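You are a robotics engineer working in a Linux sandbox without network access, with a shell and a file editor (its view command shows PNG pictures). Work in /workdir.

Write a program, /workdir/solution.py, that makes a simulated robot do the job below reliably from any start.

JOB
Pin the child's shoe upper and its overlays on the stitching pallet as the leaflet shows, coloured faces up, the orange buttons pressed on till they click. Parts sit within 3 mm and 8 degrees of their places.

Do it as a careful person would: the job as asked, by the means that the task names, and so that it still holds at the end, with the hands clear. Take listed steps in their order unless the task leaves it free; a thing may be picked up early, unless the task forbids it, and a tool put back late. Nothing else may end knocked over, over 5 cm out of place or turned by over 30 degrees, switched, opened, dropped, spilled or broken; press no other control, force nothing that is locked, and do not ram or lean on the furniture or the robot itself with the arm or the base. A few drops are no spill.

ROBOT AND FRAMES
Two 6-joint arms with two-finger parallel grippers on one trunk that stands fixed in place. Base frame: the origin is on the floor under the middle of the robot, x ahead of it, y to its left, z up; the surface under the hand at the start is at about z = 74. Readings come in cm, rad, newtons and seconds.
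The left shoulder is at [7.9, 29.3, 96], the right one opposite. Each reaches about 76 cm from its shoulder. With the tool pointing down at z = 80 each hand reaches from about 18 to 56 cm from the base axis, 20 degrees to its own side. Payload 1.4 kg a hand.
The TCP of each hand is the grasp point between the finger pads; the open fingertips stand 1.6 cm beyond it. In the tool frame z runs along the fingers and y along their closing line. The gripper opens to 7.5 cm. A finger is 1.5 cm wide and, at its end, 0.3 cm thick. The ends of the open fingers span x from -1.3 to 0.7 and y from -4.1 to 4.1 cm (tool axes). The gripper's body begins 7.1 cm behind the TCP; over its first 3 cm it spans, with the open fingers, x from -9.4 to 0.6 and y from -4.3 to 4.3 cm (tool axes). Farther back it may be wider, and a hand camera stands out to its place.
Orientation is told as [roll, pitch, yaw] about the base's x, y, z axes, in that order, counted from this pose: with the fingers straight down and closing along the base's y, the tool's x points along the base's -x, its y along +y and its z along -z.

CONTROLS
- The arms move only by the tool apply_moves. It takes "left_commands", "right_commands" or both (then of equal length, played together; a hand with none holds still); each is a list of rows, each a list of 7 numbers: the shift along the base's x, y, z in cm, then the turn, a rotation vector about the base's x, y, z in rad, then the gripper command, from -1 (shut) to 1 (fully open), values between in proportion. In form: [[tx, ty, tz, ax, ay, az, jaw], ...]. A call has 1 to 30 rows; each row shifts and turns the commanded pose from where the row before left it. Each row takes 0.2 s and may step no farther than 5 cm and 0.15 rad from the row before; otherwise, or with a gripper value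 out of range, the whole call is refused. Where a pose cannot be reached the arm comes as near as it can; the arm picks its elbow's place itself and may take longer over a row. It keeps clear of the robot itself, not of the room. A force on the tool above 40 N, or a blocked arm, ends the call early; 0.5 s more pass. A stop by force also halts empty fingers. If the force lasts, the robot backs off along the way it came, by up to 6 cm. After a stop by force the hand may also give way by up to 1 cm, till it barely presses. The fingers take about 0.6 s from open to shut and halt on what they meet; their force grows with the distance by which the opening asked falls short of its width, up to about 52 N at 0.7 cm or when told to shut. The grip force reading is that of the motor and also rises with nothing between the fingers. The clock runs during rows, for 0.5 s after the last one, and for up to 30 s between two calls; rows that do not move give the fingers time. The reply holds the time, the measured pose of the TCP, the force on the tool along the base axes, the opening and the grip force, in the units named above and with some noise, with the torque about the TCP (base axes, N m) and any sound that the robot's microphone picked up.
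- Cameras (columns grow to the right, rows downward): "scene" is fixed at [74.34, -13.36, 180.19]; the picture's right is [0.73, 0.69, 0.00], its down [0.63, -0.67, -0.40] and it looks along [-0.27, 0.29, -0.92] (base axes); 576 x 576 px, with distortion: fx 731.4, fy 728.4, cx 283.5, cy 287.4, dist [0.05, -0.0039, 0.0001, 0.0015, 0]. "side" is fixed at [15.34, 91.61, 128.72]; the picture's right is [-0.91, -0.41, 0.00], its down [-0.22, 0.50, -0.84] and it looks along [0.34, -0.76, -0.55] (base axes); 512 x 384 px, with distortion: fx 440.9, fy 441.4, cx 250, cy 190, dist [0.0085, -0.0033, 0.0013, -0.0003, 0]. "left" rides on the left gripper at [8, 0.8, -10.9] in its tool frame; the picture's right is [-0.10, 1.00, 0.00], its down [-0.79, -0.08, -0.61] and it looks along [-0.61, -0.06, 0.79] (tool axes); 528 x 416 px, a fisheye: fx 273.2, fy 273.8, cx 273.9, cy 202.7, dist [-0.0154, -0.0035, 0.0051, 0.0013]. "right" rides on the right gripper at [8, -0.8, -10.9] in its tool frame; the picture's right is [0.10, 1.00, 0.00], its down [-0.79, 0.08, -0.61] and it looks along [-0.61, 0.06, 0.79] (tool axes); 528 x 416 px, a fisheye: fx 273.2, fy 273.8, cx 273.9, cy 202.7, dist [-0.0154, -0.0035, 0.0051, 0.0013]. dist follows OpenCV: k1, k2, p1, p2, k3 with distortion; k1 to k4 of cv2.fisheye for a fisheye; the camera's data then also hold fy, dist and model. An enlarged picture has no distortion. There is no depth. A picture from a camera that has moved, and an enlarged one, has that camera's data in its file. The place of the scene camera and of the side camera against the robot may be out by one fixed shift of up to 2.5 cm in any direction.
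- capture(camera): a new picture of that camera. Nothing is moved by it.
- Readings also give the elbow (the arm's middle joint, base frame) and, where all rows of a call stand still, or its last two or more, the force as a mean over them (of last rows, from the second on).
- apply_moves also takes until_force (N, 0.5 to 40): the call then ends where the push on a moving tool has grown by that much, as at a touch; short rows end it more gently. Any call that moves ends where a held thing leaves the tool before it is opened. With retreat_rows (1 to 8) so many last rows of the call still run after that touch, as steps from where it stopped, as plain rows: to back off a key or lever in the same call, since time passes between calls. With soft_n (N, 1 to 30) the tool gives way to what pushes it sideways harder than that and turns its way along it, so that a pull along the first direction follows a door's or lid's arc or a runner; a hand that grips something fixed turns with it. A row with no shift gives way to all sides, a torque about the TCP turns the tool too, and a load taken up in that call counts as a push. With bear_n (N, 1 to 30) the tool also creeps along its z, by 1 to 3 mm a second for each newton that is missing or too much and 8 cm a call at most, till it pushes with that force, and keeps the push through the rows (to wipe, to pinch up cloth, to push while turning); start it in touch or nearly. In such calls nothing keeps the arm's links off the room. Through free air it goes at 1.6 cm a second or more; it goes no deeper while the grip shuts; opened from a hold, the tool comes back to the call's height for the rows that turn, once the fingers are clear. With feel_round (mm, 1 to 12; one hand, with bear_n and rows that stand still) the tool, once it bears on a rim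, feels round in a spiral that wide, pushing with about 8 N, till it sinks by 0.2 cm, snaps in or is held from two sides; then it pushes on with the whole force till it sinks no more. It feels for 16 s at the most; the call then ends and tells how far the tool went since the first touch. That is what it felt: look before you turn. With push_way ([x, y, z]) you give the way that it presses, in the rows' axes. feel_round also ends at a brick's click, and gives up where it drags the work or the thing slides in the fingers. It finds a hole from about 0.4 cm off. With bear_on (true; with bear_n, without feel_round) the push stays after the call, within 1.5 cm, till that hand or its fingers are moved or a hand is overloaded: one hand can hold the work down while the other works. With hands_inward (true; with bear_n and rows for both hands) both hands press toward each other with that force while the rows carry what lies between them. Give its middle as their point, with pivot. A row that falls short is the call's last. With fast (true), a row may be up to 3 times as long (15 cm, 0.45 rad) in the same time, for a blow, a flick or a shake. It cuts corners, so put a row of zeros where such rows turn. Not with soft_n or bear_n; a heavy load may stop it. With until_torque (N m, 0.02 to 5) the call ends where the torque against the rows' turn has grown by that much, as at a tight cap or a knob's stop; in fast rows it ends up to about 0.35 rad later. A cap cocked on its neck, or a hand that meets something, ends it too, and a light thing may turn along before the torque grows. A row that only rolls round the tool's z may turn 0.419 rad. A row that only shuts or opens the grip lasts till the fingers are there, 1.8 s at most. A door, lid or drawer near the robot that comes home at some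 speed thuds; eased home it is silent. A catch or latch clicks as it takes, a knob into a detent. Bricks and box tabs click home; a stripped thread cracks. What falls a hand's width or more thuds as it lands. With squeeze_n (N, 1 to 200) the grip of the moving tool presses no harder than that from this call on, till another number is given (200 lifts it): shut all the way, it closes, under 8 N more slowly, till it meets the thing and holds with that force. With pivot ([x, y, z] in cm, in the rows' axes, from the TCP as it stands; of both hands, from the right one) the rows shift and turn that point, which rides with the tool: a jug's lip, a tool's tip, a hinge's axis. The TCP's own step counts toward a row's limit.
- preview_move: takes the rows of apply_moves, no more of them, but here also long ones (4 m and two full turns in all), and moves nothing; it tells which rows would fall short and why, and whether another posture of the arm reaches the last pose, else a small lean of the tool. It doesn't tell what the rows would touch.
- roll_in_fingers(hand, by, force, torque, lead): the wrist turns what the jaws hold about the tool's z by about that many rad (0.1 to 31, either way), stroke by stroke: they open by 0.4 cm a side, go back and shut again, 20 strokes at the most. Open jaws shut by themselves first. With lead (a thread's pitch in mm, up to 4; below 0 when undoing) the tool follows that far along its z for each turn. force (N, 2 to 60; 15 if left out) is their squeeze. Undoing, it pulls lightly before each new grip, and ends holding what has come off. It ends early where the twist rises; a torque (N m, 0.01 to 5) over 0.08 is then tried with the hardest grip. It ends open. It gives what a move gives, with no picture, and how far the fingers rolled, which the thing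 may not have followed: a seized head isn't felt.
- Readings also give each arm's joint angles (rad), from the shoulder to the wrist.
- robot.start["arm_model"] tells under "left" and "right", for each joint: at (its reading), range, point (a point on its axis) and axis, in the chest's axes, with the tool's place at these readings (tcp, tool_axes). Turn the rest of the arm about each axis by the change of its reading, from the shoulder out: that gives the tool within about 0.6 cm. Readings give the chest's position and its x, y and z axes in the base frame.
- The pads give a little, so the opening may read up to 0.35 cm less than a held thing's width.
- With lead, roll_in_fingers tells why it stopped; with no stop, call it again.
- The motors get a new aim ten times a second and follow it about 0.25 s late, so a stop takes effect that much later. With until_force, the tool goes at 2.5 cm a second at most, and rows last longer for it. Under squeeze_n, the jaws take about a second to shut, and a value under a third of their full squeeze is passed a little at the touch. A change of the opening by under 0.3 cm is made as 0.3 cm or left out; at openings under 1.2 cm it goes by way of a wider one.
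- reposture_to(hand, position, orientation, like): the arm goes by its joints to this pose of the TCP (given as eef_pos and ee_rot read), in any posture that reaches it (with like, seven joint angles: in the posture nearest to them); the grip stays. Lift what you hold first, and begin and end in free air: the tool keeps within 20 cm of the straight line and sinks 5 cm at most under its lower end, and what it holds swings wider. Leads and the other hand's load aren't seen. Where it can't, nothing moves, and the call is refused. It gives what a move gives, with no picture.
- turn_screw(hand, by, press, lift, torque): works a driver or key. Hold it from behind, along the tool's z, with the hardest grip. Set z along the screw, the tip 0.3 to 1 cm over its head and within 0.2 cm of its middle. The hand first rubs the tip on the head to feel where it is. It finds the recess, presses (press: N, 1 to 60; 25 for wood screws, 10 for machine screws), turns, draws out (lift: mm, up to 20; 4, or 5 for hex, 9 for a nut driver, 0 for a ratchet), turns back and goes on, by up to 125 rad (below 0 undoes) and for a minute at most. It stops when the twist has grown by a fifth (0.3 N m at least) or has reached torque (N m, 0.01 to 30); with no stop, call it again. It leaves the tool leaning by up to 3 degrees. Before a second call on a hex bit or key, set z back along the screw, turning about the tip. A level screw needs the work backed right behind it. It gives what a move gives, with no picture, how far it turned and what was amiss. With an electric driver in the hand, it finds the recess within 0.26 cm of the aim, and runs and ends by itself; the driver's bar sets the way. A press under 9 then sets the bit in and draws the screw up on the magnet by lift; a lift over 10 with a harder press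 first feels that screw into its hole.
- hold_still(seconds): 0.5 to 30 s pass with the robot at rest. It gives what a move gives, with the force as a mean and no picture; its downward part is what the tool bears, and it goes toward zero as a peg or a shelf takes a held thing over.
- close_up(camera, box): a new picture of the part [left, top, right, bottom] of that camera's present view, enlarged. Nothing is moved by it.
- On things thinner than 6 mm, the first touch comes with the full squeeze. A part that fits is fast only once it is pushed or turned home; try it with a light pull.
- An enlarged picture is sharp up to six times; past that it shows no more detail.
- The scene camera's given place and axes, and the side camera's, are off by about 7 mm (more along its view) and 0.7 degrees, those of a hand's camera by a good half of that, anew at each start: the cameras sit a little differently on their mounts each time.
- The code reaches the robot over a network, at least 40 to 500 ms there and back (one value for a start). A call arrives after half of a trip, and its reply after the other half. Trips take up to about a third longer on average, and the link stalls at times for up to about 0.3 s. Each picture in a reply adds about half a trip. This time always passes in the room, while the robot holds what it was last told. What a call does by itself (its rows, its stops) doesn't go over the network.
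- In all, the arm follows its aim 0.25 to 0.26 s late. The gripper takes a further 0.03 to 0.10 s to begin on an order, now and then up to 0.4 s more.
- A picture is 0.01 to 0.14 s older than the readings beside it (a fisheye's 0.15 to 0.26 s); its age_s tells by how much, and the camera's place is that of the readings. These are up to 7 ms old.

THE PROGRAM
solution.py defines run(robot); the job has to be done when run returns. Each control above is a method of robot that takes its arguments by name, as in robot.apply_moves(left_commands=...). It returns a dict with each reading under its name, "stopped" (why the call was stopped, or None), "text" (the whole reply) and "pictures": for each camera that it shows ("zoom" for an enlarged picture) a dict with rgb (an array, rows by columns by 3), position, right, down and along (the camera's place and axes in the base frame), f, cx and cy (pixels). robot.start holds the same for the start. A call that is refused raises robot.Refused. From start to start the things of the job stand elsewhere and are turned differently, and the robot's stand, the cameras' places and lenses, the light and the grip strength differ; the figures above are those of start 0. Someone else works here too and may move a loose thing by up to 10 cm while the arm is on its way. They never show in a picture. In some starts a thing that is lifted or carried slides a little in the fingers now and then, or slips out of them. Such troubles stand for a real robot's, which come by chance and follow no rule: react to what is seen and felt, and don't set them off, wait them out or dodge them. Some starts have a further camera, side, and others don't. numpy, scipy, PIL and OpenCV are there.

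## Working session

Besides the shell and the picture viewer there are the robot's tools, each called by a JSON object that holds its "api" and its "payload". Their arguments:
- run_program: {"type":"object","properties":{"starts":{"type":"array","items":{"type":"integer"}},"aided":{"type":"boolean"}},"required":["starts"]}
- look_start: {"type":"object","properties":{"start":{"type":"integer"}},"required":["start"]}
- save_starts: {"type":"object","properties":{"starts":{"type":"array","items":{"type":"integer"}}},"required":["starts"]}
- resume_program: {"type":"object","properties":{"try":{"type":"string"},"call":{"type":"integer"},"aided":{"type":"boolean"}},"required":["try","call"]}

Start 0 reads:
t: 0.0
left_eef_pos: [35.35, 18.03, 95.6]
left_ee_rot: [0.003, -0.007, 0.002]
left_force: [0.1, -0.5, 0.7]
left_torque: [-0.03, 0.0, -0.03]
left_finger_gap: 7.49
left_finger_force: 0.1
left_joint angles: [0.344, 0.328, 0.0, 1.536, 1.271, 1.576, 0.346]
left_elbow: [15.89, 26.52, 121.0]
right_eef_pos: [28.45, -42.8, 95.49]
right_ee_rot: [-0.01, -0.004, -0.003]
right_force: [0.8, -1.0, 0.0]
right_torque: [-0.01, -0.01, 0.0]
right_finger_gap: 7.49
right_finger_force: 0.1
right_joint angles: [-0.442, 0.094, 0.0, 1.826, 1.215, 1.578, -0.438]
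right_elbow: [10.08, -31.89, 122.32]
chest position: [0.01, -0.01, 95.99]
chest axes: [[1.0, 0.0004, 0.0], [-0.0004, 1.0, 0.0], [0.0, 0.0, 1.0]]
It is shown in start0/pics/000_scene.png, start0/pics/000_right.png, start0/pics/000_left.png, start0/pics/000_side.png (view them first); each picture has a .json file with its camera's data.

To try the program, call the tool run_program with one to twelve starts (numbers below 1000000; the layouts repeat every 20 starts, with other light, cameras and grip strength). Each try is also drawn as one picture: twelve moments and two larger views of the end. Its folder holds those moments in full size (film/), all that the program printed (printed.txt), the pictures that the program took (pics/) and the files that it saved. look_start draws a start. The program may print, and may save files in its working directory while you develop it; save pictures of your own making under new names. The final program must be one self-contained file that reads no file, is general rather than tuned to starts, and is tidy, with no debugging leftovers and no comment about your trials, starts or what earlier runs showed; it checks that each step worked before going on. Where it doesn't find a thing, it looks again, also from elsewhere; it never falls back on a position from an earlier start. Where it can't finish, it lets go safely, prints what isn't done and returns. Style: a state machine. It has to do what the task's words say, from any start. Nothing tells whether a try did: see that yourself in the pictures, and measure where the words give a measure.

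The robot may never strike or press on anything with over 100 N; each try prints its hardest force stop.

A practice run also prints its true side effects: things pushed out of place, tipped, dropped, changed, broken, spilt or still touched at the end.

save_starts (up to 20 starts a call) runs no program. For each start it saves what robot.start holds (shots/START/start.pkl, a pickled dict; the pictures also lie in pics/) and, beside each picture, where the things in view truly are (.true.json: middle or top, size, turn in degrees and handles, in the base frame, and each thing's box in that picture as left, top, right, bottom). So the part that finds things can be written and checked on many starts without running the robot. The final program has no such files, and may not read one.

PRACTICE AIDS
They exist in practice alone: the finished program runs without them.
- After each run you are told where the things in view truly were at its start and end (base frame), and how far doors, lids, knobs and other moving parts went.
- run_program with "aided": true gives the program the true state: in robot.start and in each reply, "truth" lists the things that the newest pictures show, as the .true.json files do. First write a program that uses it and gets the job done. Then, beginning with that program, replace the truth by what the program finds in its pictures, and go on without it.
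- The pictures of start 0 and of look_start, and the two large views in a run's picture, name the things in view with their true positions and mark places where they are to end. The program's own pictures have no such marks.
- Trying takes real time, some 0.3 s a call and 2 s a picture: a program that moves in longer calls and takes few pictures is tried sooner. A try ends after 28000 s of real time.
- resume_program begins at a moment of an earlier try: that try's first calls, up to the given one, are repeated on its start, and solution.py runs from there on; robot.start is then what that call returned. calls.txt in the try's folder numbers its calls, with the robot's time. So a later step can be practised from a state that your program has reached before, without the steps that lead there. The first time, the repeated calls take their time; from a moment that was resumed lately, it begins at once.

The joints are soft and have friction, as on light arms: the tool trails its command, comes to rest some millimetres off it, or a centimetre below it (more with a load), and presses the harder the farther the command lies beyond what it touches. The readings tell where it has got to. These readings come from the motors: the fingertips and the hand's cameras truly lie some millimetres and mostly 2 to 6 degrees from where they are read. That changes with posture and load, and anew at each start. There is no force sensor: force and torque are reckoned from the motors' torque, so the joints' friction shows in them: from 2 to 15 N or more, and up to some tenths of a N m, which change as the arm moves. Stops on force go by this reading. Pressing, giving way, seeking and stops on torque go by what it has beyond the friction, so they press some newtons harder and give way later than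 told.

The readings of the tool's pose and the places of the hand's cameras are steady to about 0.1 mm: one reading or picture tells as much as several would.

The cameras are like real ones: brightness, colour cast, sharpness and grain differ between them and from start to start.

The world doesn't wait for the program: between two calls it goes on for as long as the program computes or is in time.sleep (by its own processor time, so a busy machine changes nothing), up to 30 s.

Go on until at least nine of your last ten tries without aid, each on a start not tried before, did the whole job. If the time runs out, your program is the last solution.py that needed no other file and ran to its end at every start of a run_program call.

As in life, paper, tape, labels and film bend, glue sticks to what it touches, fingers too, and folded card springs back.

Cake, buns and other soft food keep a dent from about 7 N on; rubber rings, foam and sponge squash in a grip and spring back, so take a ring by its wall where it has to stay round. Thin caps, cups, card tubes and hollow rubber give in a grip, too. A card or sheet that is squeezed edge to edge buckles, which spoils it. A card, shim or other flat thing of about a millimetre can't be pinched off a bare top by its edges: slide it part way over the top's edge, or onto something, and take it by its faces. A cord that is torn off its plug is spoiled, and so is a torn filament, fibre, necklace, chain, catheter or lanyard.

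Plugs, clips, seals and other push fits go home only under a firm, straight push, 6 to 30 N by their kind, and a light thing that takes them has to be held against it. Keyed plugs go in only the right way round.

```bash
cd /workdir; ls -laR . | head -60; nproc; free -g; python3 -c "import cv2, numpy, scipy; print(cv2.__version__, numpy.__version__, scipy.__version__)"
```

```text
.:
total 16
drwxr-xr-x  4 agent agent 4096 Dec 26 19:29 .
drwxr-xr-x 22 root  root  4096 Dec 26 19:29 ..
drwxr-xr-x  2 agent agent 4096 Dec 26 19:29 pics
drwxr-xr-x  3 agent agent 4096 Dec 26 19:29 start0

./pics:
total 8
drwxr-xr-x 2 agent agent 4096 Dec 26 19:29 .
drwxr-xr-x 4 agent agent 4096 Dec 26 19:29 ..

./start0:
total 12
drwxr-xr-x 3 agent agent 4096 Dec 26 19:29 .
drwxr-xr-x 4 agent agent 4096 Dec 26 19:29 ..
drwxr-xr-x 2 agent agent 4096 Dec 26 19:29 pics

./start0/pics:
total 1456
drwxr-xr-x 2 agent agent   4096 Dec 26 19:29 .
drwxr-xr-x 3 agent agent   4096 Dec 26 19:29 ..
-rw-r--r-- 1 agent agent    274 Jan  1  1970 000_left.json
-rw-r--r-- 1 agent agent 283516 Jan  1  1970 000_left.png
-rw-r--r-- 1 agent agent    271 Jan  1  1970 000_right.json
-rw-r--r-- 1 agent agent 306288 Jan  1  1970 000_right.png
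-rw-r--r-- 1 agent agent    271 Jan  1  1970 000_scene.json
-rw-r--r-- 1 agent agent 514725 Jan  1  1970 000_scene.png
-rw-r--r-- 1 agent agent    276 Jan  1  1970 000_side.json
-rw-r--r-- 1 agent agent 355291 Jan  1  1970 000_side.png
2
               total        used        free      shared  buff/cache   available
Mem:               3           0           3           0           0           3
Swap:              0           0           0
4.12.0 2.3.5 1.16.1
```

View /workdir/start0/pics/000_scene.png

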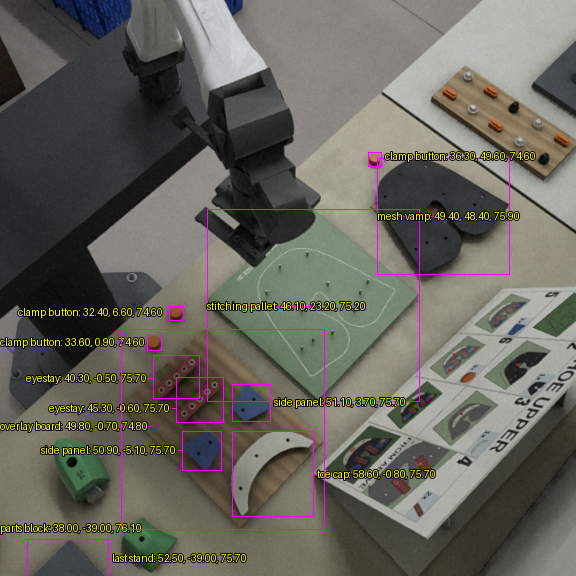

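View /workdir/start0/pics/000_right.png

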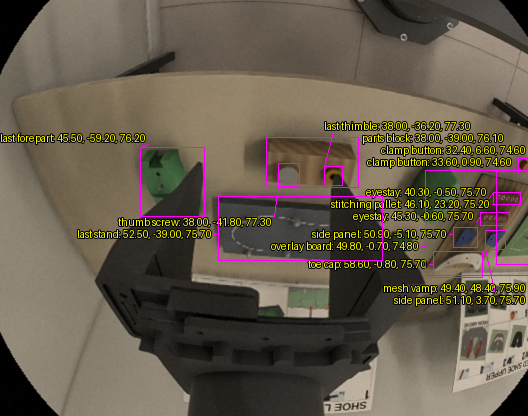

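View /workdir/start0/pics/000_left.png

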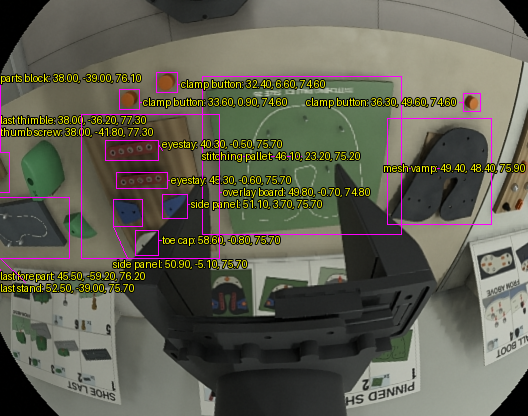

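View /workdir/start0/pics/000_side.png

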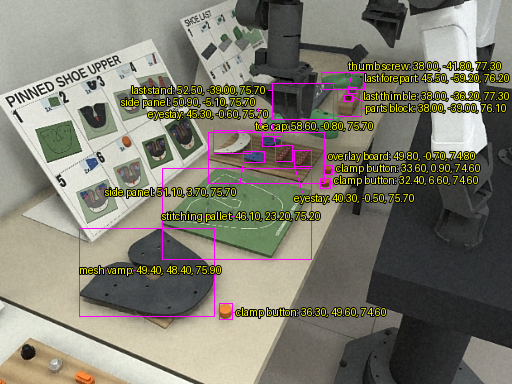

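{"api": "save_starts", "payload": {"starts": [0,1,2,3,4,5,6,7,8,9,10,11,12,13,14,15,16,17,18,19]}}

```text
shots/0: start.pkl, pics/000_scene.true.json, pics/000_right.true.json, pics/000_left.true.json, pics/000_side.true.json
shots/1: start.pkl, pics/000_scene.true.json, pics/000_right.true.json, pics/000_left.true.json, pics/000_side.true.json
shots/2: start.pkl, pics/000_scene.true.json, pics/000_right.true.json, pics/000_left.true.json, pics/000_side.true.json
shots/3: start.pkl, pics/000_scene.true.json, pics/000_right.true.json, pics/000_left.true.json, pics/000_side.true.json
shots/4: start.pkl, pics/000_scene.true.json, pics/000_right.true.json, pics/000_left.true.json, pics/000_side.true.json
shots/5: start.pkl, pics/000_scene.true.json, pics/000_right.true.json, pics/000_left.true.json, pics/000_side.true.json
shots/6: start.pkl, pics/000_scene.true.json, pics/000_right.true.json, pics/000_left.true.json, pics/000_side.true.json
shots/7: start.pkl, pics/000_scene.true.json, pics/000_right.true.json, pics/000_left.true.json, pics/000_side.true.json
shots/8: start.pkl, pics/000_scene.true.json, pics/000_right.true.json, pics/000_left.true.json, pics/000_side.true.json
shots/9: start.pkl, pics/000_scene.true.json, pics/000_right.true.json, pics/000_left.true.json, pics/000_side.true.json
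shots/10: start.pkl, pics/000_scene.true.json, pics/000_right.true.json, pics/000_left.true.json, pics/000_side.true.json
shots/11: start.pkl, pics/000_scene.true.json, pics/000_right.true.json, pics/000_left.true.json, pics/000_side.true.json
shots/12: start.pkl, pics/000_scene.true.json, pics/000_right.true.json, pics/000_left.true.json, pics/000_side.true.json
shots/13: start.pkl, pics/000_scene.true.json, pics/000_right.true.json, pics/000_left.true.json, pics/000_side.true.json
shots/14: start.pkl, pics/000_scene.true.json, pics/000_right.true.json, pics/000_left.true.json, pics/000_side.true.json
shots/15: start.pkl, pics/000_scene.true.json, pics/000_right.true.json, pics/000_left.true.json, pics/000_side.true.json
shots/16: start.pkl, pics/000_scene.true.json, pics/000_right.true.json, pics/000_left.true.json, pics/000_side.true.json
shots/17: start.pkl, pics/000_scene.true.json, pics/000_right.true.json, pics/000_left.true.json, pics/000_side.true.json
shots/18: start.pkl, pics/000_scene.true.json, pics/000_right.true.json, pics/000_left.true.json, pics/000_side.true.json
shots/19: start.pkl, pics/000_scene.true.json, pics/000_right.true.json, pics/000_left.true.json, pics/000_side.true.json
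```

```bash
cd /workdir; cat start0/pics/*.json; echo; ls shots shots/0 shots/0/pics; cat shots/0/pics/000_scene.true.json
```

```text
{"position": [27.21, 18.74, 106.43], "right": [0.0951, 0.9955, 0.0047], "down": [0.7821, -0.0777, 0.6183], "along": [0.6158, -0.0551, -0.7859], "f": 273.2, "cx": 273.9, "cy": 202.7, "fy": 273.8, "dist": [-0.0154, -0.0035, 0.0051, 0.0013], "model": "fisheye", "age_s": 0.243}{"position": [20.36, -43.42, 106.47], "right": [-0.0936, 0.9956, -0.01], "down": [0.785, 0.0801, 0.6143], "along": [0.6123, 0.0497, -0.789], "f": 273.2, "cx": 273.9, "cy": 202.7, "fy": 273.8, "dist": [-0.0154, -0.0035, 0.0051, 0.0013], "model": "fisheye", "age_s": 0.224}{"position": [74.34, -13.36, 180.19], "right": [0.7284, 0.6852, 0.0], "down": [0.6277, -0.6672, -0.4011], "along": [-0.2748, 0.2922, -0.916], "f": 731.4, "cx": 283.5, "cy": 287.4, "fy": 728.4, "dist": [0.05, -0.0039, 0.0001, 0.0015, 0], "model": "radial", "age_s": 0.097}{"position": [15.34, 91.61, 128.72], "right": [-0.9127, -0.4087, 0.0], "down": [-0.2244, 0.5012, -0.8357], "along": [0.3415, -0.7627, -0.5492], "f": 440.9, "cx": 250.0, "cy": 190.0, "fy": 441.4, "dist": [0.0085, -0.0033, 0.0013, -0.0003, 0], "model": "radial", "age_s": 0.062}
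shots:
0
1
10
11
12
13
14
15
16
17
18
19
2
3
4
5
6
7
8
9

shots/0:
pics
start.pkl

shots/0/pics:
000_left.json
000_left.png
000_left.true.json
000_right.json
000_right.png
000_right.true.json
000_scene.json
000_scene.png
000_scene.true.json
000_side.json
000_side.png
000_side.true.json
{"time_s": 0.0, "things": [{"name": "stitching pallet", "centre": [46.1, 23.2, 75.2], "size": [23.6, 23.6, 2.4], "yaw": -90.0, "tilt": 0, "foot_top_z": [74.0, 76.4], "box": [207, 209, 419, 401]}, {"name": "mesh vamp", "centre": [49.4, 48.4, 75.9], "size": [19.6, 18.5, 0.4], "yaw": -96.0, "tilt": 0, "foot_top_z": [75.7, 76.1], "box": [377, 158, 509, 274]}, {"name": "toe cap", "centre": [58.6, -0.8, 75.7], "size": [14.2, 5.9, 0.2], "yaw": -91.0, "tilt": 0, "foot_top_z": [75.6, 75.8], "box": [232, 431, 313, 516]}, {"name": "eyestay", "centre": [45.3, -0.6, 75.7], "size": [1.8, 8.2, 0.2], "yaw": -1.0, "tilt": 0, "foot_top_z": [75.6, 75.8], "box": [176, 377, 223, 422]}, {"name": "side panel", "centre": [51.1, 3.7, 75.7], "size": [4.2, 5.1, 0.2], "yaw": 89.0, "tilt": 0, "foot_top_z": [75.6, 75.8], "box": [232, 384, 270, 421]}, {"name": "eyestay", "centre": [40.3, -0.5, 75.7], "size": [1.8, 8.2, 0.2], "yaw": -1.0, "tilt": 0, "foot_top_z": [75.6, 75.8], "box": [153, 355, 199, 398]}, {"name": "side panel", "centre": [50.9, -5.1, 75.7], "size": [4.2, 5.1, 0.2], "yaw": -91.0, "tilt": 0, "foot_top_z": [75.6, 75.8], "box": [182, 431, 221, 470]}, {"name": "clamp button", "centre": [36.3, 49.6, 74.6], "size": [2.0, 2.0, 1.3], "yaw": 86.0, "tilt": 0, "foot_top_z": [74.0, 75.3], "box": [368, 152, 381, 166]}, {"name": "clamp button", "centre": [33.6, 0.9, 74.6], "size": [2.0, 2.0, 1.3], "yaw": -170.0, "tilt": 0, "foot_top_z": [74.0, 75.3], "box": [147, 335, 161, 350]}, {"name": "clamp button", "centre": [32.4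, 6.6, 74.6], "size": [2.0, 2.0, 1.3], "yaw": -66.0, "tilt": 0, "foot_top_z": [74.0, 75.3], "box": [169, 306, 183, 320]}, {"name": "thumb screw", "centre": [38.0, -41.8, 77.3], "size": [2.6, 2.6, 5.0], "yaw": -90.0, "tilt": 0, "foot_top_z": [74.8, 79.8]}, {"name": "last thimble", "centre": [38.0, -36.2, 77.3], "size": [2.1, 2.0, 3.5], "yaw": -90.0, "tilt": 0, "foot_top_z": [75.6, 79.1]}, {"name": "parts block", "centre": [38.0, -39.0, 76.1], "size": [11.0, 4.4, 4.2], "yaw": -90.0, "tilt": 0, "foot_top_z": [74.0, 78.2], "box": [-11, 539, -1, 559]}, {"name": "last forepart", "centre": [45.5, -59.2, 76.2], "size": [8.3, 14.0, 4.3], "yaw": -86.0, "tilt": 0, "foot_top_z": [74.0, 78.3]}, {"name": "overlay board", "centre": [49.8, -0.7, 74.8], "size": [17.0, 25.0, 1.6], "yaw": -91.0, "tilt": 0, "foot_top_z": [74.0, 75.6], "box": [121, 329, 324, 529]}, {"name": "last stand", "centre": [52.5, -39.0, 75.7], "size": [12.0, 26.0, 3.4], "yaw": -180.0, "tilt": 0, "foot_top_z": [74.0, 77.4], "box": [27, 539, 108, 581]}]}
```

```bash
cd /workdir; cat > /tmp/sum.py <<'E'
import json,pickle,glob,numpy as np
for s in range(20):
    d=pickle.load(open(f'shots/{s}/start.pkl','rb'))
    th={}
    L=[]
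    for f in glob.glob(f'shots/{s}/pics/*.true.json'):
        for t in json.load(open(f))['things']:
            k=(t['name'],tuple(t['centre']))
            th[k]=t
    print('== start',s, d['left_eef_pos'], d['right_eef_pos'], list(d['pictures']), d['pictures']['scene']['position'])
    for k in sorted(th):
        t=th[k]
        if t['name'] in('stitching pallet','mesh vamp','toe cap','eyestay','side panel','clamp button','overlay board') or s<3:
            print('   ',t['name'],t['centre'],t['size'],t['yaw'],t['tilt'])
d=pickle.load(open(f'shots/0/start.pkl','rb'))
for k,v in d.items():
    if k!='pictures': print(k,v)
print({k:(v if k!='rgb' else v.shape) for k,v in d['pictures']['left'].items()})
E
python3 /tmp/sum.py
```

```text
== start 0 [35.35, 18.03, 95.6] [28.45, -42.8, 95.49] ['scene', 'right', 'left', 'side'] [ 74.34 -13.36 180.19]
    clamp button [32.4, 6.6, 74.6] [2.0, 2.0, 1.3] -66.0 0
    clamp button [33.6, 0.9, 74.6] [2.0, 2.0, 1.3] -170.0 0
    clamp button [36.3, 49.6, 74.6] [2.0, 2.0, 1.3] 86.0 0
    eyestay [40.3, -0.5, 75.7] [1.8, 8.2, 0.2] -1.0 0
    eyestay [45.3, -0.6, 75.7] [1.8, 8.2, 0.2] -1.0 0
    last forepart [45.5, -59.2, 76.2] [8.3, 14.0, 4.3] -86.0 0
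    last stand [52.5, -39.0, 75.7] [12.0, 26.0, 3.4] -180.0 0
    last thimble [38.0, -36.2, 77.3] [2.1, 2.0, 3.5] -90.0 0
    mesh vamp [49.4, 48.4, 75.9] [19.6, 18.5, 0.4] -96.0 0
    overlay board [49.8, -0.7, 74.8] [17.0, 25.0, 1.6] -91.0 0
    parts block [38.0, -39.0, 76.1] [11.0, 4.4, 4.2] -90.0 0
    side panel [50.9, -5.1, 75.7] [4.2, 5.1, 0.2] -91.0 0
    side panel [51.1, 3.7, 75.7] [4.2, 5.1, 0.2] 89.0 0
    stitching pallet [46.1, 23.2, 75.2] [23.6, 23.6, 2.4] -90.0 0
    thumb screw [38.0, -41.8, 77.3] [2.6, 2.6, 5.0] -90.0 0
    toe cap [58.6, -0.8, 75.7] [14.2, 5.9, 0.2] -91.0 0
== start 1 [35.39, 48.61, 95.51] [33.11, -21.56, 95.61] ['scene', 'right', 'left', 'side'] [  4.78  24.13 201.78]
    clamp button [35.9, 27.5, 74.6] [2.0, 2.0, 1.3] 147.0 0
    clamp button [37.8, -4.7, 74.6] [2.0, 2.0, 1.3] -99.0 0
    clamp button [38.1, 1.6, 74.6] [2.0, 2.0, 1.3] 103.0 0
    cleat [42.5, 53.4, 75.7] [1.2, 2.6, 1.9] -90.0 0
    cleat [47.5, 58.6, 75.7] [1.2, 2.6, 1.9] -90.0 0
    cleat [52.5, 53.4, 75.7] [1.2, 2.6, 1.9] -90.0 0
    eyestay [42.3, -16.2, 75.7] [1.8, 8.2, 0.2] -2.0 0
    eyestay [47.3, -16.4, 75.7] [1.8, 8.2, 0.2] -2.0 0
    last heel [45.5, -34.0, 77.0] [5.8, 9.0, 6.0] -98.0 0
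    mesh vamp [49.8, 34.5, 75.9] [19.6, 18.5, 0.4] -80.0 0
    short stud [42.5, 58.6, 75.8] [1.8, 1.8, 2.0] -90.0 0
    short stud [47.5, 53.4, 75.8] [1.8, 1.8, 2.0] -90.0 0
    side panel [52.9, -21.0, 75.7] [4.2, 5.1, 0.2] -92.0 0
    side panel [53.2, -12.2, 75.7] [4.2, 5.1, 0.2] 88.0 0
    stitching pallet [53.6, 6.2, 75.2] [23.6, 23.6, 2.4] -88.0 0
    toe cap [60.5, -16.9, 75.7] [14.2, 5.9, 0.2] -92.0 0
== start 2 [33.83, 20.82, 98.42] [28.4, -43.43, 100.18] ['scene', 'right', 'left', 'side'] [ 63.58  16.35 182.65]
    clamp button [33.3, 34.7, 74.6] [2.0, 2.0, 1.3] -54.0 0
    clamp button [34.9, -0.9, 74.6] [2.0, 2.0, 1.3] 133.0 0
    clamp button [44.4, 32.1, 74.6] [2.0, 2.0, 1.3] 106.0 0
    eyestay [43.5, -8.6, 75.7] [1.8, 8.2, 0.2] 2.0 0
    eyestay [48.5, -8.5, 75.7] [1.8, 8.2, 0.2] 2.0 0
    last forepart [45.5, -64.3, 76.2] [8.3, 14.0, 4.3] -86.0 0
    last heel [40.5, -24.0, 77.0] [5.8, 9.0, 6.0] -98.0 0
    last stand [52.5, -44.0, 75.7] [12.0, 26.0, 3.4] -180.0 0
    last thimble [38.0, -41.2, 77.3] [2.1, 2.0, 3.5] -90.0 0
    mesh vamp [51.5, 44.7, 75.9] [19.6, 18.5, 0.4] -87.0 0
    parts block [38.0, -44.0, 76.1] [11.0, 4.4, 4.2] -90.0 0
    side panel [54.1, -3.9, 75.7] [4.2, 5.1, 0.2] 92.0 0
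    side panel [54.4, -12.7, 75.7] [4.2, 5.1, 0.2] -88.0 0
    stitching pallet [46.5, 16.4, 75.2] [23.6, 23.6, 2.4] -84.0 0
    thumb screw [38.0, -46.8, 77.3] [2.6, 2.6, 5.0] -90.0 0
    toe cap [61.8, -8.1, 75.7] [14.2, 5.9, 0.2] -88.0 0
== start 3 [29.86, 55.74, 95.58] [28.02, -43.73, 98.23] ['scene', 'right', 'left', 'side'] [ 27.42  32.21 182.28]
    clamp button [34.6, 7.2, 74.6] [2.0, 2.0, 1.3] -7.0 0
    clamp button [41.4, 41.8, 74.6] [2.0, 2.0, 1.3] 87.0 0
    clamp button [58.1, 31.3, 74.6] [2.0, 2.0, 1.3] -86.0 0
    eyestay [42.1, -7.9, 75.7] [1.8, 8.2, 0.2] 1.0 0
    eyestay [47.1, -7.8, 75.7] [1.8, 8.2, 0.2] 1.0 0
    mesh vamp [56.6, 44.1, 75.9] [19.6, 18.5, 0.4] -105.0 0
    side panel [52.8, -3.4, 75.7] [4.2, 5.1, 0.2] 91.0 0
    side panel [52.9, -12.2, 75.7] [4.2, 5.1, 0.2] -89.0 0
    stitching pallet [52.4, 15.6, 75.2] [23.6, 23.6, 2.4] -88.0 0
    toe cap [60.4, -7.7, 75.7] [14.2, 5.9, 0.2] -89.0 0
== start 4 [31.35, 12.1, 100.01] [35.99, -16.39, 95.6] ['scene', 'right', 'left', 'side'] [ 21.1   20.04 173.05]
    clamp button [29.8, 8.7, 74.6] [2.0, 2.0, 1.3] 81.0 0
    clamp button [31.1, 27.5, 74.6] [2.0, 2.0, 1.3] -60.0 0
    clamp button [35.1, 32.7, 74.6] [2.0, 2.0, 1.3] 22.0 0
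    eyestay [36.7, -14.4, 75.7] [1.8, 8.2, 0.2] 4.0 0
    eyestay [41.7, -14.0, 75.7] [1.8, 8.2, 0.2] 4.0 0
    mesh vamp [50.7, 38.4, 75.9] [19.6, 18.5, 0.4] -83.0 0
    overlay board [46.2, -13.7, 74.8] [17.0, 25.0, 1.6] -86.0 0
    side panel [47.0, -9.2, 75.7] [4.2, 5.1, 0.2] 94.0 0
    side panel [47.7, -18.0, 75.7] [4.2, 5.1, 0.2] -86.0 0
    stitching pallet [45.4, 12.2, 75.2] [23.6, 23.6, 2.4] -92.0 0
    toe cap [54.9, -13.0, 75.7] [14.2, 5.9, 0.2] -86.0 0
== start 5 [29.19, 26.52, 95.58] [29.93, -40.21, 99.68] ['scene', 'right', 'left', 'side'] [  5.15  -9.26 214.91]
    clamp button [24.5, 40.6, 74.6] [2.0, 2.0, 1.3] -105.0 0
    clamp button [29.1, 45.8, 74.6] [2.0, 2.0, 1.3] -126.0 0
    clamp button [29.7, -7.1, 74.6] [2.0, 2.0, 1.3] -78.0 0
    eyestay [39.0, -4.5, 75.7] [1.8, 8.2, 0.2] 5.0 0
    eyestay [43.9, -4.0, 75.7] [1.8, 8.2, 0.2] 5.0 0
    mesh vamp [44.6, 47.8, 75.9] [19.6, 18.5, 0.4] -95.0 0
    side panel [49.2, 0.9, 75.7] [4.2, 5.1, 0.2] 95.0 0
    side panel [50.0, -7.9, 75.7] [4.2, 5.1, 0.2] -85.0 0
    stitching pallet [41.2, 22.9, 75.2] [23.6, 23.6, 2.4] -89.0 0
    toe cap [57.1, -2.8, 75.7] [14.2, 5.9, 0.2] -85.0 0
== start 6 [34.39, 49.95, 95.43] [34.2, -19.8, 95.6] ['scene', 'right', 'left', 'side'] [ 41.68  27.41 175.05]
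    clamp button [25.3, -5.3, 74.6] [2.0, 2.0, 1.3] -2.0 0
    clamp button [27.4, 19.2, 74.6] [2.0, 2.0, 1.3] 126.0 0
    clamp button [59.0, 7.8, 74.6] [2.0, 2.0, 1.3] -18.0 0
    eyestay [37.3, -14.3, 75.7] [1.8, 8.2, 0.2] 5.0 0
    eyestay [42.3, -13.8, 75.7] [1.8, 8.2, 0.2] 5.0 0
    mesh vamp [36.2, 37.6, 75.9] [19.6, 18.5, 0.4] -92.0 0
    side panel [47.6, -9.0, 75.7] [4.2, 5.1, 0.2] 95.0 0
    side panel [48.3, -17.7, 75.7] [4.2, 5.1, 0.2] -85.0 0
    stitching pallet [43.6, 10.9, 75.2] [23.6, 23.6, 2.4] -89.0 0
    toe cap [55.5, -12.7, 75.7] [14.2, 5.9, 0.2] -85.0 0
== start 7 [32.18, 8.84, 95.66] [34.06, -20.07, 95.59] ['scene', 'right', 'left', 'side'] [ 23.21  13.33 174.63]
    clamp button [30.0, -12.2, 74.6] [2.0, 2.0, 1.3] 10.0 0
    clamp button [31.7, 4.3, 74.6] [2.0, 2.0, 1.3] 150.0 0
    clamp button [33.4, -17.6, 74.6] [2.0, 2.0, 1.3] -129.0 0
    eyestay [41.2, -23.9, 75.7] [1.8, 8.2, 0.2] 4.0 0
    eyestay [46.1, -23.5, 75.7] [1.8, 8.2, 0.2] 4.0 0
    mesh vamp [47.0, 30.4, 75.9] [19.6, 18.5, 0.4] -64.0 0
    overlay board [50.6, -23.2, 74.8] [17.0, 25.0, 1.6] -86.0 0
    side panel [51.5, -18.8, 75.7] [4.2, 5.1, 0.2] 94.0 0
    side panel [52.1, -27.5, 75.7] [4.2, 5.1, 0.2] -86.0 0
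    stitching pallet [49.7, 1.8, 75.2] [23.6, 23.6, 2.4] -97.0 0
    toe cap [59.3, -22.6, 75.7] [14.2, 5.9, 0.2] -86.0 0
== start 8 [28.09, 18.28, 100.58] [29.41, -41.36, 95.21] ['scene', 'right', 'left', 'side'] [ 17.5   77.28 158.45]
    clamp button [32.4, 33.8, 74.6] [2.0, 2.0, 1.3] 124.0 0
    clamp button [54.0, 39.8, 74.6] [2.0, 2.0, 1.3] 71.0 0
    clamp button [57.9, 42.6, 74.6] [2.0, 2.0, 1.3] -1.0 0
    eyestay [40.0, -2.0, 75.7] [1.8, 8.2, 0.2] 0.0 0
    eyestay [45.0, -2.0, 75.7] [1.8, 8.2, 0.2] 0.0 0
    mesh vamp [38.6, 49.2, 75.9] [19.6, 18.5, 0.4] -106.0 0
    side panel [50.7, -6.4, 75.7] [4.2, 5.1, 0.2] -90.0 0
    side panel [50.7, 2.4, 75.7] [4.2, 5.1, 0.2] 90.0 0
    stitching pallet [48.7, 20.6, 75.2] [23.6, 23.6, 2.4] -89.0 0
    toe cap [58.2, -2.0, 75.7] [14.2, 5.9, 0.2] -90.0 0
== start 9 [31.21, 11.81, 95.65] [34.33, -19.64, 95.6] ['scene', 'right', 'left', 'side'] [ 65.59  11.09 169.48]
    clamp button [26.8, 21.8, 74.6] [2.0, 2.0, 1.3] -107.0 0
    clamp button [28.7, -4.7, 74.6] [2.0, 2.0, 1.3] -115.0 0
    clamp button [55.7, 21.4, 74.6] [2.0, 2.0, 1.3] -13.0 0
    eyestay [31.1, -19.9, 75.7] [1.8, 8.2, 0.2] 3.0 0
    eyestay [36.1, -19.7, 75.7] [1.8, 8.2, 0.2] 3.0 0
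    mesh vamp [41.2, 31.0, 75.9] [19.6, 18.5, 0.4] -83.0 0
    overlay board [40.6, -19.5, 74.8] [17.0, 25.0, 1.6] -87.0 0
    side panel [41.6, -15.1, 75.7] [4.2, 5.1, 0.2] 93.0 0
    side panel [42.0, -23.9, 75.7] [4.2, 5.1, 0.2] -87.0 0
    stitching pallet [44.0, 6.0, 75.2] [23.6, 23.6, 2.4] -89.0 0
    toe cap [49.4, -19.1, 75.7] [14.2, 5.9, 0.2] -87.0 0
== start 10 [35.9, 16.83, 95.61] [34.43, -50.47, 95.49] ['scene', 'right', 'left', 'side'] [  4.01 -31.21 211.67]
    clamp button [32.7, -16.0, 74.6] [2.0, 2.0, 1.3] -56.0 0
    clamp button [33.1, 36.7, 74.6] [2.0, 2.0, 1.3] -45.0 0
    clamp button [35.3, 26.5, 74.6] [2.0, 2.0, 1.3] 23.0 0
    eyestay [43.4, -13.2, 75.7] [1.8, 8.2, 0.2] 6.0 0
    eyestay [48.4, -12.7, 75.7] [1.8, 8.2, 0.2] 6.0 0
    mesh vamp [47.3, 40.5, 75.9] [19.6, 18.5, 0.4] -95.0 0
    side panel [53.6, -7.7, 75.7] [4.2, 5.1, 0.2] 96.0 0
    side panel [54.5, -16.5, 75.7] [4.2, 5.1, 0.2] -84.0 0
    stitching pallet [45.8, 11.0, 75.2] [23.6, 23.6, 2.4] -90.0 0
    toe cap [61.6, -11.4, 75.7] [14.2, 5.9, 0.2] -84.0 0
== start 11 [32.18, 23.15, 97.84] [26.35, -8.04, 101.82] ['scene', 'right', 'left', 'side'] [ 27.09  22.86 172.07]
    clamp button [38.0, 11.0, 74.6] [2.0, 2.0, 1.3] -11.0 0
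    clamp button [39.3, 38.7, 74.6] [2.0, 2.0, 1.3] 0.0 0
    clamp button [40.6, 22.4, 74.6] [2.0, 2.0, 1.3] 178.0 0
    eyestay [39.1, -2.4, 75.7] [1.8, 8.2, 0.2] 0.0 0
    eyestay [44.1, -2.4, 75.7] [1.8, 8.2, 0.2] 0.0 0
    mesh vamp [54.5, 47.8, 75.9] [19.6, 18.5, 0.4] -88.0 0
    overlay board [48.6, -2.3, 74.8] [17.0, 25.0, 1.6] -90.0 0
    side panel [49.8, -6.7, 75.7] [4.2, 5.1, 0.2] -90.0 0
    side panel [49.8, 2.1, 75.7] [4.2, 5.1, 0.2] 90.0 0
    stitching pallet [58.6, 22.7, 75.2] [23.6, 23.6, 2.4] 179.0 0
    toe cap [57.3, -2.3, 75.7] [14.2, 5.9, 0.2] -90.0 0
== start 12 [31.24, 12.36, 95.74] [31.01, -12.29, 98.55] ['scene', 'right', 'left', 'side'] [ 60.52  20.05 175.05]
    clamp button [31.4, 13.5, 74.6] [2.0, 2.0, 1.3] -23.0 0
    clamp button [32.5, 21.0, 74.6] [2.0, 2.0, 1.3] -78.0 0
    clamp button [37.4, 18.2, 74.6] [2.0, 2.0, 1.3] 88.0 0
    eyestay [40.4, -14.3, 75.7] [1.8, 8.2, 0.2] 1.0 0
    eyestay [45.4, -14.2, 75.7] [1.8, 8.2, 0.2] 1.0 0
    mesh vamp [52.1, 40.6, 75.9] [19.6, 18.5, 0.4] -97.0 0
    overlay board [49.9, -14.1, 74.8] [17.0, 25.0, 1.6] -89.0 0
    side panel [51.0, -9.7, 75.7] [4.2, 5.1, 0.2] 91.0 0
    side panel [51.2, -18.5, 75.7] [4.2, 5.1, 0.2] -89.0 0
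    stitching pallet [54.0, 12.4, 75.2] [23.6, 23.6, 2.4] 95.0 0
    toe cap [58.6, -13.9, 75.7] [14.2, 5.9, 0.2] -89.0 0
== start 13 [26.26, 7.38, 100.27] [31.92, -23.22, 95.58] ['scene', 'right', 'left', 'side'] [ 55.24 -25.65 169.14]
    clamp button [35.3, 3.4, 74.6] [2.0, 2.0, 1.3] -51.0 0
    clamp button [35.4, 12.6, 74.6] [2.0, 2.0, 1.3] 169.0 0
    clamp button [38.4, 22.5, 74.6] [2.0, 2.0, 1.3] -91.0 0
    eyestay [45.3, -23.1, 75.7] [1.8, 8.2, 0.2] 4.0 0
    eyestay [50.3, -22.8, 75.7] [1.8, 8.2, 0.2] 4.0 0
    mesh vamp [54.9, 28.8, 75.9] [19.6, 18.5, 0.4] -84.0 0
    overlay board [54.8, -22.5, 74.8] [17.0, 25.0, 1.6] -86.0 0
    side panel [55.7, -18.0, 75.7] [4.2, 5.1, 0.2] 94.0 0
    side panel [56.3, -26.8, 75.7] [4.2, 5.1, 0.2] -86.0 0
    stitching pallet [52.3, 1.2, 75.2] [23.6, 23.6, 2.4] -85.0 0
    toe cap [63.5, -21.9, 75.7] [14.2, 5.9, 0.2] -86.0 0
== start 14 [25.45, 9.71, 101.91] [29.91, -15.03, 99.22] ['scene', 'right', 'left', 'side'] [ 58.3   21.33 173.27]
    clamp button [26.0, 5.0, 74.6] [2.0, 2.0, 1.3] 34.0 0
    clamp button [26.7, 30.0, 74.6] [2.0, 2.0, 1.3] 4.0 0
    clamp button [32.5, 11.8, 74.6] [2.0, 2.0, 1.3] 67.0 0
    eyestay [35.4, -11.2, 75.7] [1.8, 8.2, 0.2] -1.0 0
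    eyestay [40.4, -11.3, 75.7] [1.8, 8.2, 0.2] -1.0 0
    mesh vamp [47.9, 38.3, 75.9] [19.6, 18.5, 0.4] -63.0 0
    overlay board [44.9, -11.3, 74.8] [17.0, 25.0, 1.6] -91.0 0
    side panel [46.0, -15.8, 75.7] [4.2, 5.1, 0.2] -91.0 0
    side panel [46.1, -7.0, 75.7] [4.2, 5.1, 0.2] 89.0 0
    stitching pallet [48.3, 11.6, 75.2] [23.6, 23.6, 2.4] -91.0 0
    toe cap [53.6, -11.4, 75.7] [14.2, 5.9, 0.2] -91.0 0
== start 15 [28.72, 17.09, 99.29] [30.93, -12.63, 95.64] ['scene', 'right', 'left', 'side'] [ 27.54  30.57 171.01]
    clamp button [32.2, -8.4, 74.6] [2.0, 2.0, 1.3] 8.0 0
    clamp button [32.8, -1.1, 74.6] [2.0, 2.0, 1.3] -90.0 0
    clamp button [36.9, 29.9, 74.6] [2.0, 2.0, 1.3] -171.0 0
    eyestay [42.3, -12.8, 75.7] [1.8, 8.2, 0.2] 1.0 0
    eyestay [47.3, -12.7, 75.7] [1.8, 8.2, 0.2] 1.0 0
    mesh vamp [53.8, 38.3, 75.9] [19.6, 18.5, 0.4] -85.0 0
    overlay board [51.8, -12.6, 74.8] [17.0, 25.0, 1.6] -89.0 0
    side panel [52.9, -8.1, 75.7] [4.2, 5.1, 0.2] 91.0 0
    side panel [53.1, -16.9, 75.7] [4.2, 5.1, 0.2] -89.0 0
    stitching pallet [52.4, 11.7, 75.2] [23.6, 23.6, 2.4] -94.0 0
    toe cap [60.5, -12.3, 75.7] [14.2, 5.9, 0.2] -89.0 0
== start 16 [31.02, 12.14, 95.6] [25.96, -46.74, 100.57] ['scene', 'right', 'left', 'side'] [ 66.46  30.15 181.99]
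    clamp button [36.9, 9.6, 74.6] [2.0, 2.0, 1.3] 173.0 0
    clamp button [37.3, 19.1, 74.6] [2.0, 2.0, 1.3] 85.0 0
    clamp button [38.5, 23.5, 74.6] [2.0, 2.0, 1.3] 11.0 0
    eyestay [41.6, -13.8, 75.7] [1.8, 8.2, 0.2] 5.0 0
    eyestay [46.6, -13.3, 75.7] [1.8, 8.2, 0.2] 5.0 0
    mesh vamp [46.3, 39.2, 75.9] [19.6, 18.5, 0.4] -74.0 0
    overlay board [51.1, -12.9, 74.8] [17.0, 25.0, 1.6] -85.0 0
    side panel [51.9, -8.4, 75.7] [4.2, 5.1, 0.2] 95.0 0
    side panel [52.7, -17.2, 75.7] [4.2, 5.1, 0.2] -85.0 0
    stitching pallet [53.4, 11.3, 75.2] [23.6, 23.6, 2.4] -92.0 0
    toe cap [59.8, -12.1, 75.7] [14.2, 5.9, 0.2] -85.0 0
== start 17 [31.44, 11.45, 98.44] [25.5, -46.97, 101.96] ['scene', 'right', 'left', 'side'] [ 26.87  -2.21 184.77]
    clamp button [36.9, 22.6, 74.6] [2.0, 2.0, 1.3] 85.0 0
    clamp button [37.5, 10.9, 74.6] [2.0, 2.0, 1.3] -39.0 0
    clamp button [69.4, -1.8, 74.6] [2.0, 2.0, 1.3] 66.0 0
    eyestay [44.0, -17.3, 75.7] [1.8, 8.2, 0.2] 7.0 0
    eyestay [48.9, -16.7, 75.7] [1.8, 8.2, 0.2] 7.0 0
    mesh vamp [55.5, 35.6, 75.9] [19.6, 18.5, 0.4] -83.0 0
    side panel [54.1, -11.7, 75.7] [4.2, 5.1, 0.2] 97.0 0
    side panel [55.1, -20.4, 75.7] [4.2, 5.1, 0.2] -83.0 0
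    stitching pallet [54.0, 7.0, 75.2] [23.6, 23.6, 2.4] -90.0 0
    toe cap [62.1, -15.2, 75.7] [14.2, 5.9, 0.2] -83.0 0
== start 18 [31.78, 32.23, 101.03] [30.18, -39.54, 95.39] ['scene', 'right', 'left', 'side'] [ 20.35  28.11 182.67]
    clamp button [28.8, 1.2, 74.6] [2.0, 2.0, 1.3] -91.0 0
    clamp button [29.1, 50.1, 74.6] [2.0, 2.0, 1.3] -66.0 0
    clamp button [31.7, 43.0, 74.6] [2.0, 2.0, 1.3] 64.0 0
    eyestay [37.4, -2.4, 75.7] [1.8, 8.2, 0.2] -3.0 0
    eyestay [42.4, -2.7, 75.7] [1.8, 8.2, 0.2] -3.0 0
    mesh vamp [44.6, 49.7, 75.9] [19.6, 18.5, 0.4] -90.0 0
    side panel [47.8, -7.4, 75.7] [4.2, 5.1, 0.2] -93.0 0
    side panel [48.3, 1.4, 75.7] [4.2, 5.1, 0.2] 87.0 0
    stitching pallet [41.0, 21.9, 75.2] [23.6, 23.6, 2.4] -87.0 0
    toe cap [55.6, -3.4, 75.7] [14.2, 5.9, 0.2] -93.0 0
== start 19 [30.47, 14.08, 97.63] [27.5, -44.89, 101.93] ['scene', 'right', 'left', 'side'] [ 22.69 -12.22 182.87]
    clamp button [33.9, 10.1, 74.6] [2.0, 2.0, 1.3] -6.0 0
    clamp button [36.2, 20.2, 74.6] [2.0, 2.0, 1.3] 24.0 0
    clamp button [51.5, 46.4, 74.6] [2.0, 2.0, 1.3] -62.0 0
    eyestay [43.5, -9.4, 75.7] [1.8, 8.2, 0.2] 10.0 0
    eyestay [48.4, -8.6, 75.7] [1.8, 8.2, 0.2] 10.0 0
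    mesh vamp [42.2, 41.9, 75.9] [19.6, 18.5, 0.4] -87.0 0
    overlay board [52.9, -7.9, 74.8] [17.0, 25.0, 1.6] -80.0 0
    side panel [53.3, -3.3, 75.7] [4.2, 5.1, 0.2] 100.0 0
    side panel [54.8, -12.0, 75.7] [4.2, 5.1, 0.2] -80.0 0
    stitching pallet [53.9, 17.4, 75.2] [23.6, 23.6, 2.4] -90.0 0
    toe cap [61.5, -6.4, 75.7] [14.2, 5.9, 0.2] -80.0 0
stopped None
text t: 0.0
left_eef_pos: [35.35, 18.03, 95.6]
left_ee_rot: [0.003, -0.007, 0.002]
left_force: [0.1, -0.5, 0.7]
left_torque: [-0.03, 0.0, -0.03]
left_finger_gap: 7.49
left_finger_force: 0.1
left_joint angles: [0.344, 0.328, 0.0, 1.536, 1.271, 1.576, 0.346]
left_elbow: [15.89, 26.52, 121.0]
right_eef_pos: [28.45, -42.8, 95.49]
right_ee_rot: [-0.01, -0.004, -0.003]
right_force: [0.8, -1.0, 0.0]
right_torque: [-0.01, -0.01, 0.0]
right_finger_gap: 7.49
right_finger_force: 0.1
right_joint angles: [-0.442, 0.094, 0.0, 1.826, 1.215, 1.578, -0.438]
right_elbow: [10.08, -31.89, 122.32]
chest position: [0.01, -0.01, 95.99]
chest axes: [[1.0, 0.0004, 0.0], [-0.0004, 1.0, 0.0], [0.0, 0.0, 1.0]]
t 0.0
left_eef_pos [35.35, 18.03, 95.6]
left_ee_rot [0.003, -0.007, 0.002]
left_force [0.1, -0.5, 0.7]
left_torque [-0.03, 0.0, -0.03]
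left_finger_gap 7.49
left_finger_force 0.1
left_joint angles [0.344, 0.328, 0.0, 1.536, 1.271, 1.576, 0.346]
left_elbow [15.89, 26.52, 121.0]
right_eef_pos [28.45, -42.8, 95.49]
right_ee_rot [-0.01, -0.004, -0.003]
right_force [0.8, -1.0, 0.0]
right_torque [-0.01, -0.01, 0.0]
right_finger_gap 7.49
right_finger_force 0.1
right_joint angles [-0.442, 0.094, 0.0, 1.826, 1.215, 1.578, -0.438]
right_elbow [10.08, -31.89, 122.32]
chest position [0.01, -0.01, 95.99]
chest axes [[1.0, 0.0004, 0.0], [-0.0004, 1.0, 0.0], [0.0, 0.0, 1.0]]
arm_model {'left': {'at': [0.34383, 0.3276, 0.0, 1.53659, 1.27147, 1.57673, 0.34575], 'range': [[-2.58309, 3.01942], [-1.53589, 2.05949], [0.0, 0.0], [0.03491, 3.05433], [-1.53589, 1.53589], [0.03491, 3.10669], [-2.05949, 2.05949]], 'point': [[6.0, 30.0, -4.09], [7.88, 29.32, 0.0], [7.88, 29.32, 0.0], [15.88, 26.46, 25.0], [39.59, 17.97, 23.65], [43.35, 16.63, 16.28], [39.66, 17.97, 12.72]], 'axis': [[0.0, 0.0, -1.0], [0.3371, 0.9415, 0.0], [0.0, 0.0, 0.0], [0.3371, 0.9415, 0.0], [0.3371, 0.9415, 0.0], [0.9415, -0.3371, 0.0059], [-0.0076, -0.0036, 1.0]], 'slides': [False, False, False, False, False, False, False], 'tcp': [35.36, 18.01, -0.41], 'tool_axes': [[-1.0, -0.0019, -0.0076], [-0.0019, 1.0, 0.0036], [0.0076, 0.0036, -1.0]]}, 'right': {'at': [-0.44227, 0.09477, 0.0, 1.82509, 1.21492, 1.57865, -0.43773], 'range': [[-2.58309, 3.01942], [-1.53589, 2.05949], [0.0, 0.0], [0.03491, 3.05433], [-1.53589, 1.53589], [0.03491, 3.10669], [-2.05949, 2.05949]], 'point': [[6.0, -30.0, -4.09], [7.81, -30.85, 0.0], [7.81, -30.85, 0.0], [10.07, -31.92, 26.28], [32.73, -42.65, 23.54], [36.34, -44.37, 16.17], [32.78, -42.71, 12.61]], 'axis': [[0.0, 0.0, 1.0], [0.4279, 0.9038, 0.0], [0.0, 0.0, 0.0], [0.4279, 0.9038, 0.0], [0.4279, 0.9038, 0.0], [-0.9038, 0.4279,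 -0.007], [0.003, -0.0101, -0.9999]], 'slides': [False, False, False, False, False, False, False], 'tcp': [28.42, -42.82, -0.5], 'tool_axes': [[-1.0, 0.0044, -0.003], [0.0045, 0.9999, -0.01], [0.003, -0.0101, -0.9999]]}}
{'position': array([ 27.21,  18.74, 106.43]), 'right': array([0.0951, 0.9955, 0.0047]), 'down': array([ 0.7821, -0.0777,  0.6183]), 'along': array([ 0.6158, -0.0551, -0.7859]), 'f': 273.2, 'cx': 273.9, 'cy': 202.7, 'fy': 273.8, 'dist': array([-0.0154, -0.0035,  0.0051,  0.0013]), 'model': 'fisheye', 'age_s': 0.243, 'rgb': (416, 528, 3)}
```

```bash
cd /workdir; cat > solution.py <<'E'
import numpy as np
def run(robot):
    print(robot.start.keys())
    print([m for m in dir(robot) if not m.startswith('_')])
    for box in ([0,60,220,250],[0,85,110,190],[80,70,200,170],[20,140,130,240],[100,120,210,220],[160,150,320,270],[70,220,240,330],[200,120,340,200]):
        r=robot.close_up(camera="side",box=box)
        print({k:(v if k!='rgb' else v.shape) for k,v in r['pictures']['zoom'].items()}, r['text'])
    for box in ([310,280,576,546],[200,210,420,410],[130,330,330,530],[360,140,520,290],[140,295,200,355]):
        r=robot.close_up(camera="scene",box=box)
E
```

```text
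(no output)
```

{"api": "run_program", "payload": {"starts": [0]}}

```text
start 0: the program ran to its end; ended at 3 s after 13 calls; force stops 0; side effects: none; picture: runs/002_start0/film.png
truly, at the start (base frame, cm): stitching pallet middle [46.1, 23.2, 75.2], turned -90.0 degrees; mesh vamp middle [49.4, 48.4, 75.9], turned -96.0 degrees; toe cap middle [58.6, -0.8, 75.7], turned -91.0 degrees; eyestay middle [45.3, -0.6, 75.7], turned -1.0 degrees; side panel middle [51.1, 3.7, 75.7], turned 89.0 degrees; eyestay middle [40.3, -0.5, 75.7], turned -1.0 degrees; side panel middle [50.9, -5.1, 75.7], turned -91.0 degrees; clamp button middle [36.3, 49.6, 74.6], turned 86.0 degrees; clamp button middle [33.6, 0.9, 74.6], turned -170.0 degrees; clamp button middle [32.4, 6.6, 74.6], turned -66.0 degrees; thumb screw middle [38.0, -41.8, 77.3], turned -90.0 degrees; last thimble middle [38.0, -36.2, 77.3], turned -90.0 degrees; parts block middle [38.0, -39.0, 76.1], turned -90.0 degrees; last forepart middle [45.5, -59.2, 76.2], turned -86.0 degrees; overlay board middle [49.8, -0.7, 74.8], turned -91.0 degrees; last stand middle [52.5, -39.0, 75.7], turned -180.0 degrees
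truly, at the end (base frame, cm): stitching pallet middle [46.1, 23.2, 75.2], turned -90.0 degrees; mesh vamp middle [49.4, 48.4, 75.9], turned -96.0 degrees; toe cap middle [58.6, -0.8, 75.7], turned -91.0 degrees; eyestay middle [45.3, -0.6, 75.7], turned -1.0 degrees; side panel middle [51.1, 3.7, 75.7], turned 89.0 degrees; eyestay middle [40.3, -0.5, 75.7], turned -1.0 degrees; side panel middle [50.9, -5.1, 75.7], turned -91.0 degrees; clamp button middle [36.3, 49.6, 74.6], turned 86.0 degrees; clamp button middle [33.6, 0.9, 74.6], turned -170.0 degrees; clamp button middle [32.4, 6.6, 74.6], turned -66.0 degrees; thumb screw middle [38.0, -41.8, 77.3], turned -90.0 degrees; last thimble middle [38.0, -36.2, 77.3], turned -90.0 degrees; parts block middle [38.0, -39.0, 76.1], turned -90.0 degrees; last forepart middle [45.5, -59.2, 76.2], turned -86.0 degrees; overlay board middle [49.8, -0.7, 74.8], turned -91.0 degrees; last stand middle [52.5, -39.0, 75.7], turned -180.0 degrees
hest position', 'chest axes', 'pictures', 'arm_model'])
['Refused', 'start']
{'position': array([ 15.34,  91.61, 128.72]), 'right': array([-0.9127, -0.4087,  0.    ]), 'down': array([-0.2244,  0.5012, -0.8357]), 'along': array([ 0.3415, -0.7627, -0.5492]), 'f': 892.1, 'cx': 534.4, 'cy': 262.8, 'age_s': 0.072, 'rgb': (384, 512, 3)} 2.02 times; it has an f, cx and cy of its own
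{'position': array([ 15.34,  91.61, 128.72]), 'right': array([-0.9127, -0.4087,  0.    ]), 'down': array([-0.2244,  0.5012, -0.8357]), 'along': array([ 0.3415, -0.7627, -0.5492]), 'f': 1614.9, 'cx': 967.4, 'cy': 384.2, 'age_s': 0.075, 'rgb': (384, 512, 3)} 3.66 times; it has an f, cx and cy of its own
{'position': array([ 15.34,  91.61, 128.72]), 'right': array([-0.9127, -0.4087,  0.    ]), 'down': array([-0.2244,  0.5012, -0.8357]), 'along': array([ 0.3415, -0.7627, -0.5492]), 'f': 1693.6, 'cx': 678.1, 'cy': 460.6, 'age_s': 0.109, 'rgb': (384, 512, 3)} 3.84 times; it has an f, cx and cy of its own
{'position': array([ 15.34,  91.61, 128.72]), 'right': array([-0.9127, -0.4087,  0.    ]), 'down': array([-0.2244,  0.5012, -0.8357]), 'along': array([ 0.3415, -0.7627, -0.5492]), 'f': 1695.0, 'cx': 927.4, 'cy': 192.2, 'age_s': 0.112, 'rgb': (384, 512, 3)} 3.84 times; it has an f, cx and cy of its own
{'position': array([ 15.34,  91.61, 128.72]), 'right': array([-0.9127, -0.4087,  0.    ]), 'down': array([-0.2244,  0.5012, -0.8357]), 'along': array([ 0.3415, -0.7627, -0.5492]), 'f': 1695.0, 'cx': 620.7, 'cy': 268.7, 'age_s': 0.076, 'rgb': (384, 512, 3)} 3.84 times; it has an f, cx and cy of its own
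{'position': array([ 15.34,  91.61, 128.72]), 'right': array([-0.9127, -0.4087,  0.    ]), 'down': array([-0.2244,  0.5012, -0.8357]), 'along': array([ 0.3415, -0.7627, -0.5492]), 'f': 1411.0, 'cx': 287.9, 'cy': 128.1, 'age_s': 0.069, 'rgb': (384, 512, 3)} 3.20 times; it has an f, cx and cy of its own
{'position': array([ 15.34,  91.61, 128.72]), 'right': array([-0.9127, -0.4087,  0.    ]), 'down': array([-0.2244,  0.5012, -0.8357]), 'along': array([ 0.3415, -0.7627, -0.5492]), 'f': 1330.7, 'cx': 542.1, 'cy': -63.7, 'age_s': 0.079, 'rgb': (384, 512, 3)} 3.02 times; it has an f, cx and cy of its own
{'position': array([ 15.34,  91.61, 128.72]), 'right': array([-0.9127, -0.4087,  0.    ]), 'down': array([-0.2244,  0.5012, -0.8357]), 'along': array([ 0.3415, -0.7627, -0.5492]), 'f': 1612.4, 'cx': 182.9, 'cy': 301.5, 'age_s': 0.053, 'rgb': (384, 512, 3)} 3.66 times; it has an f, cx and cy of its own
```

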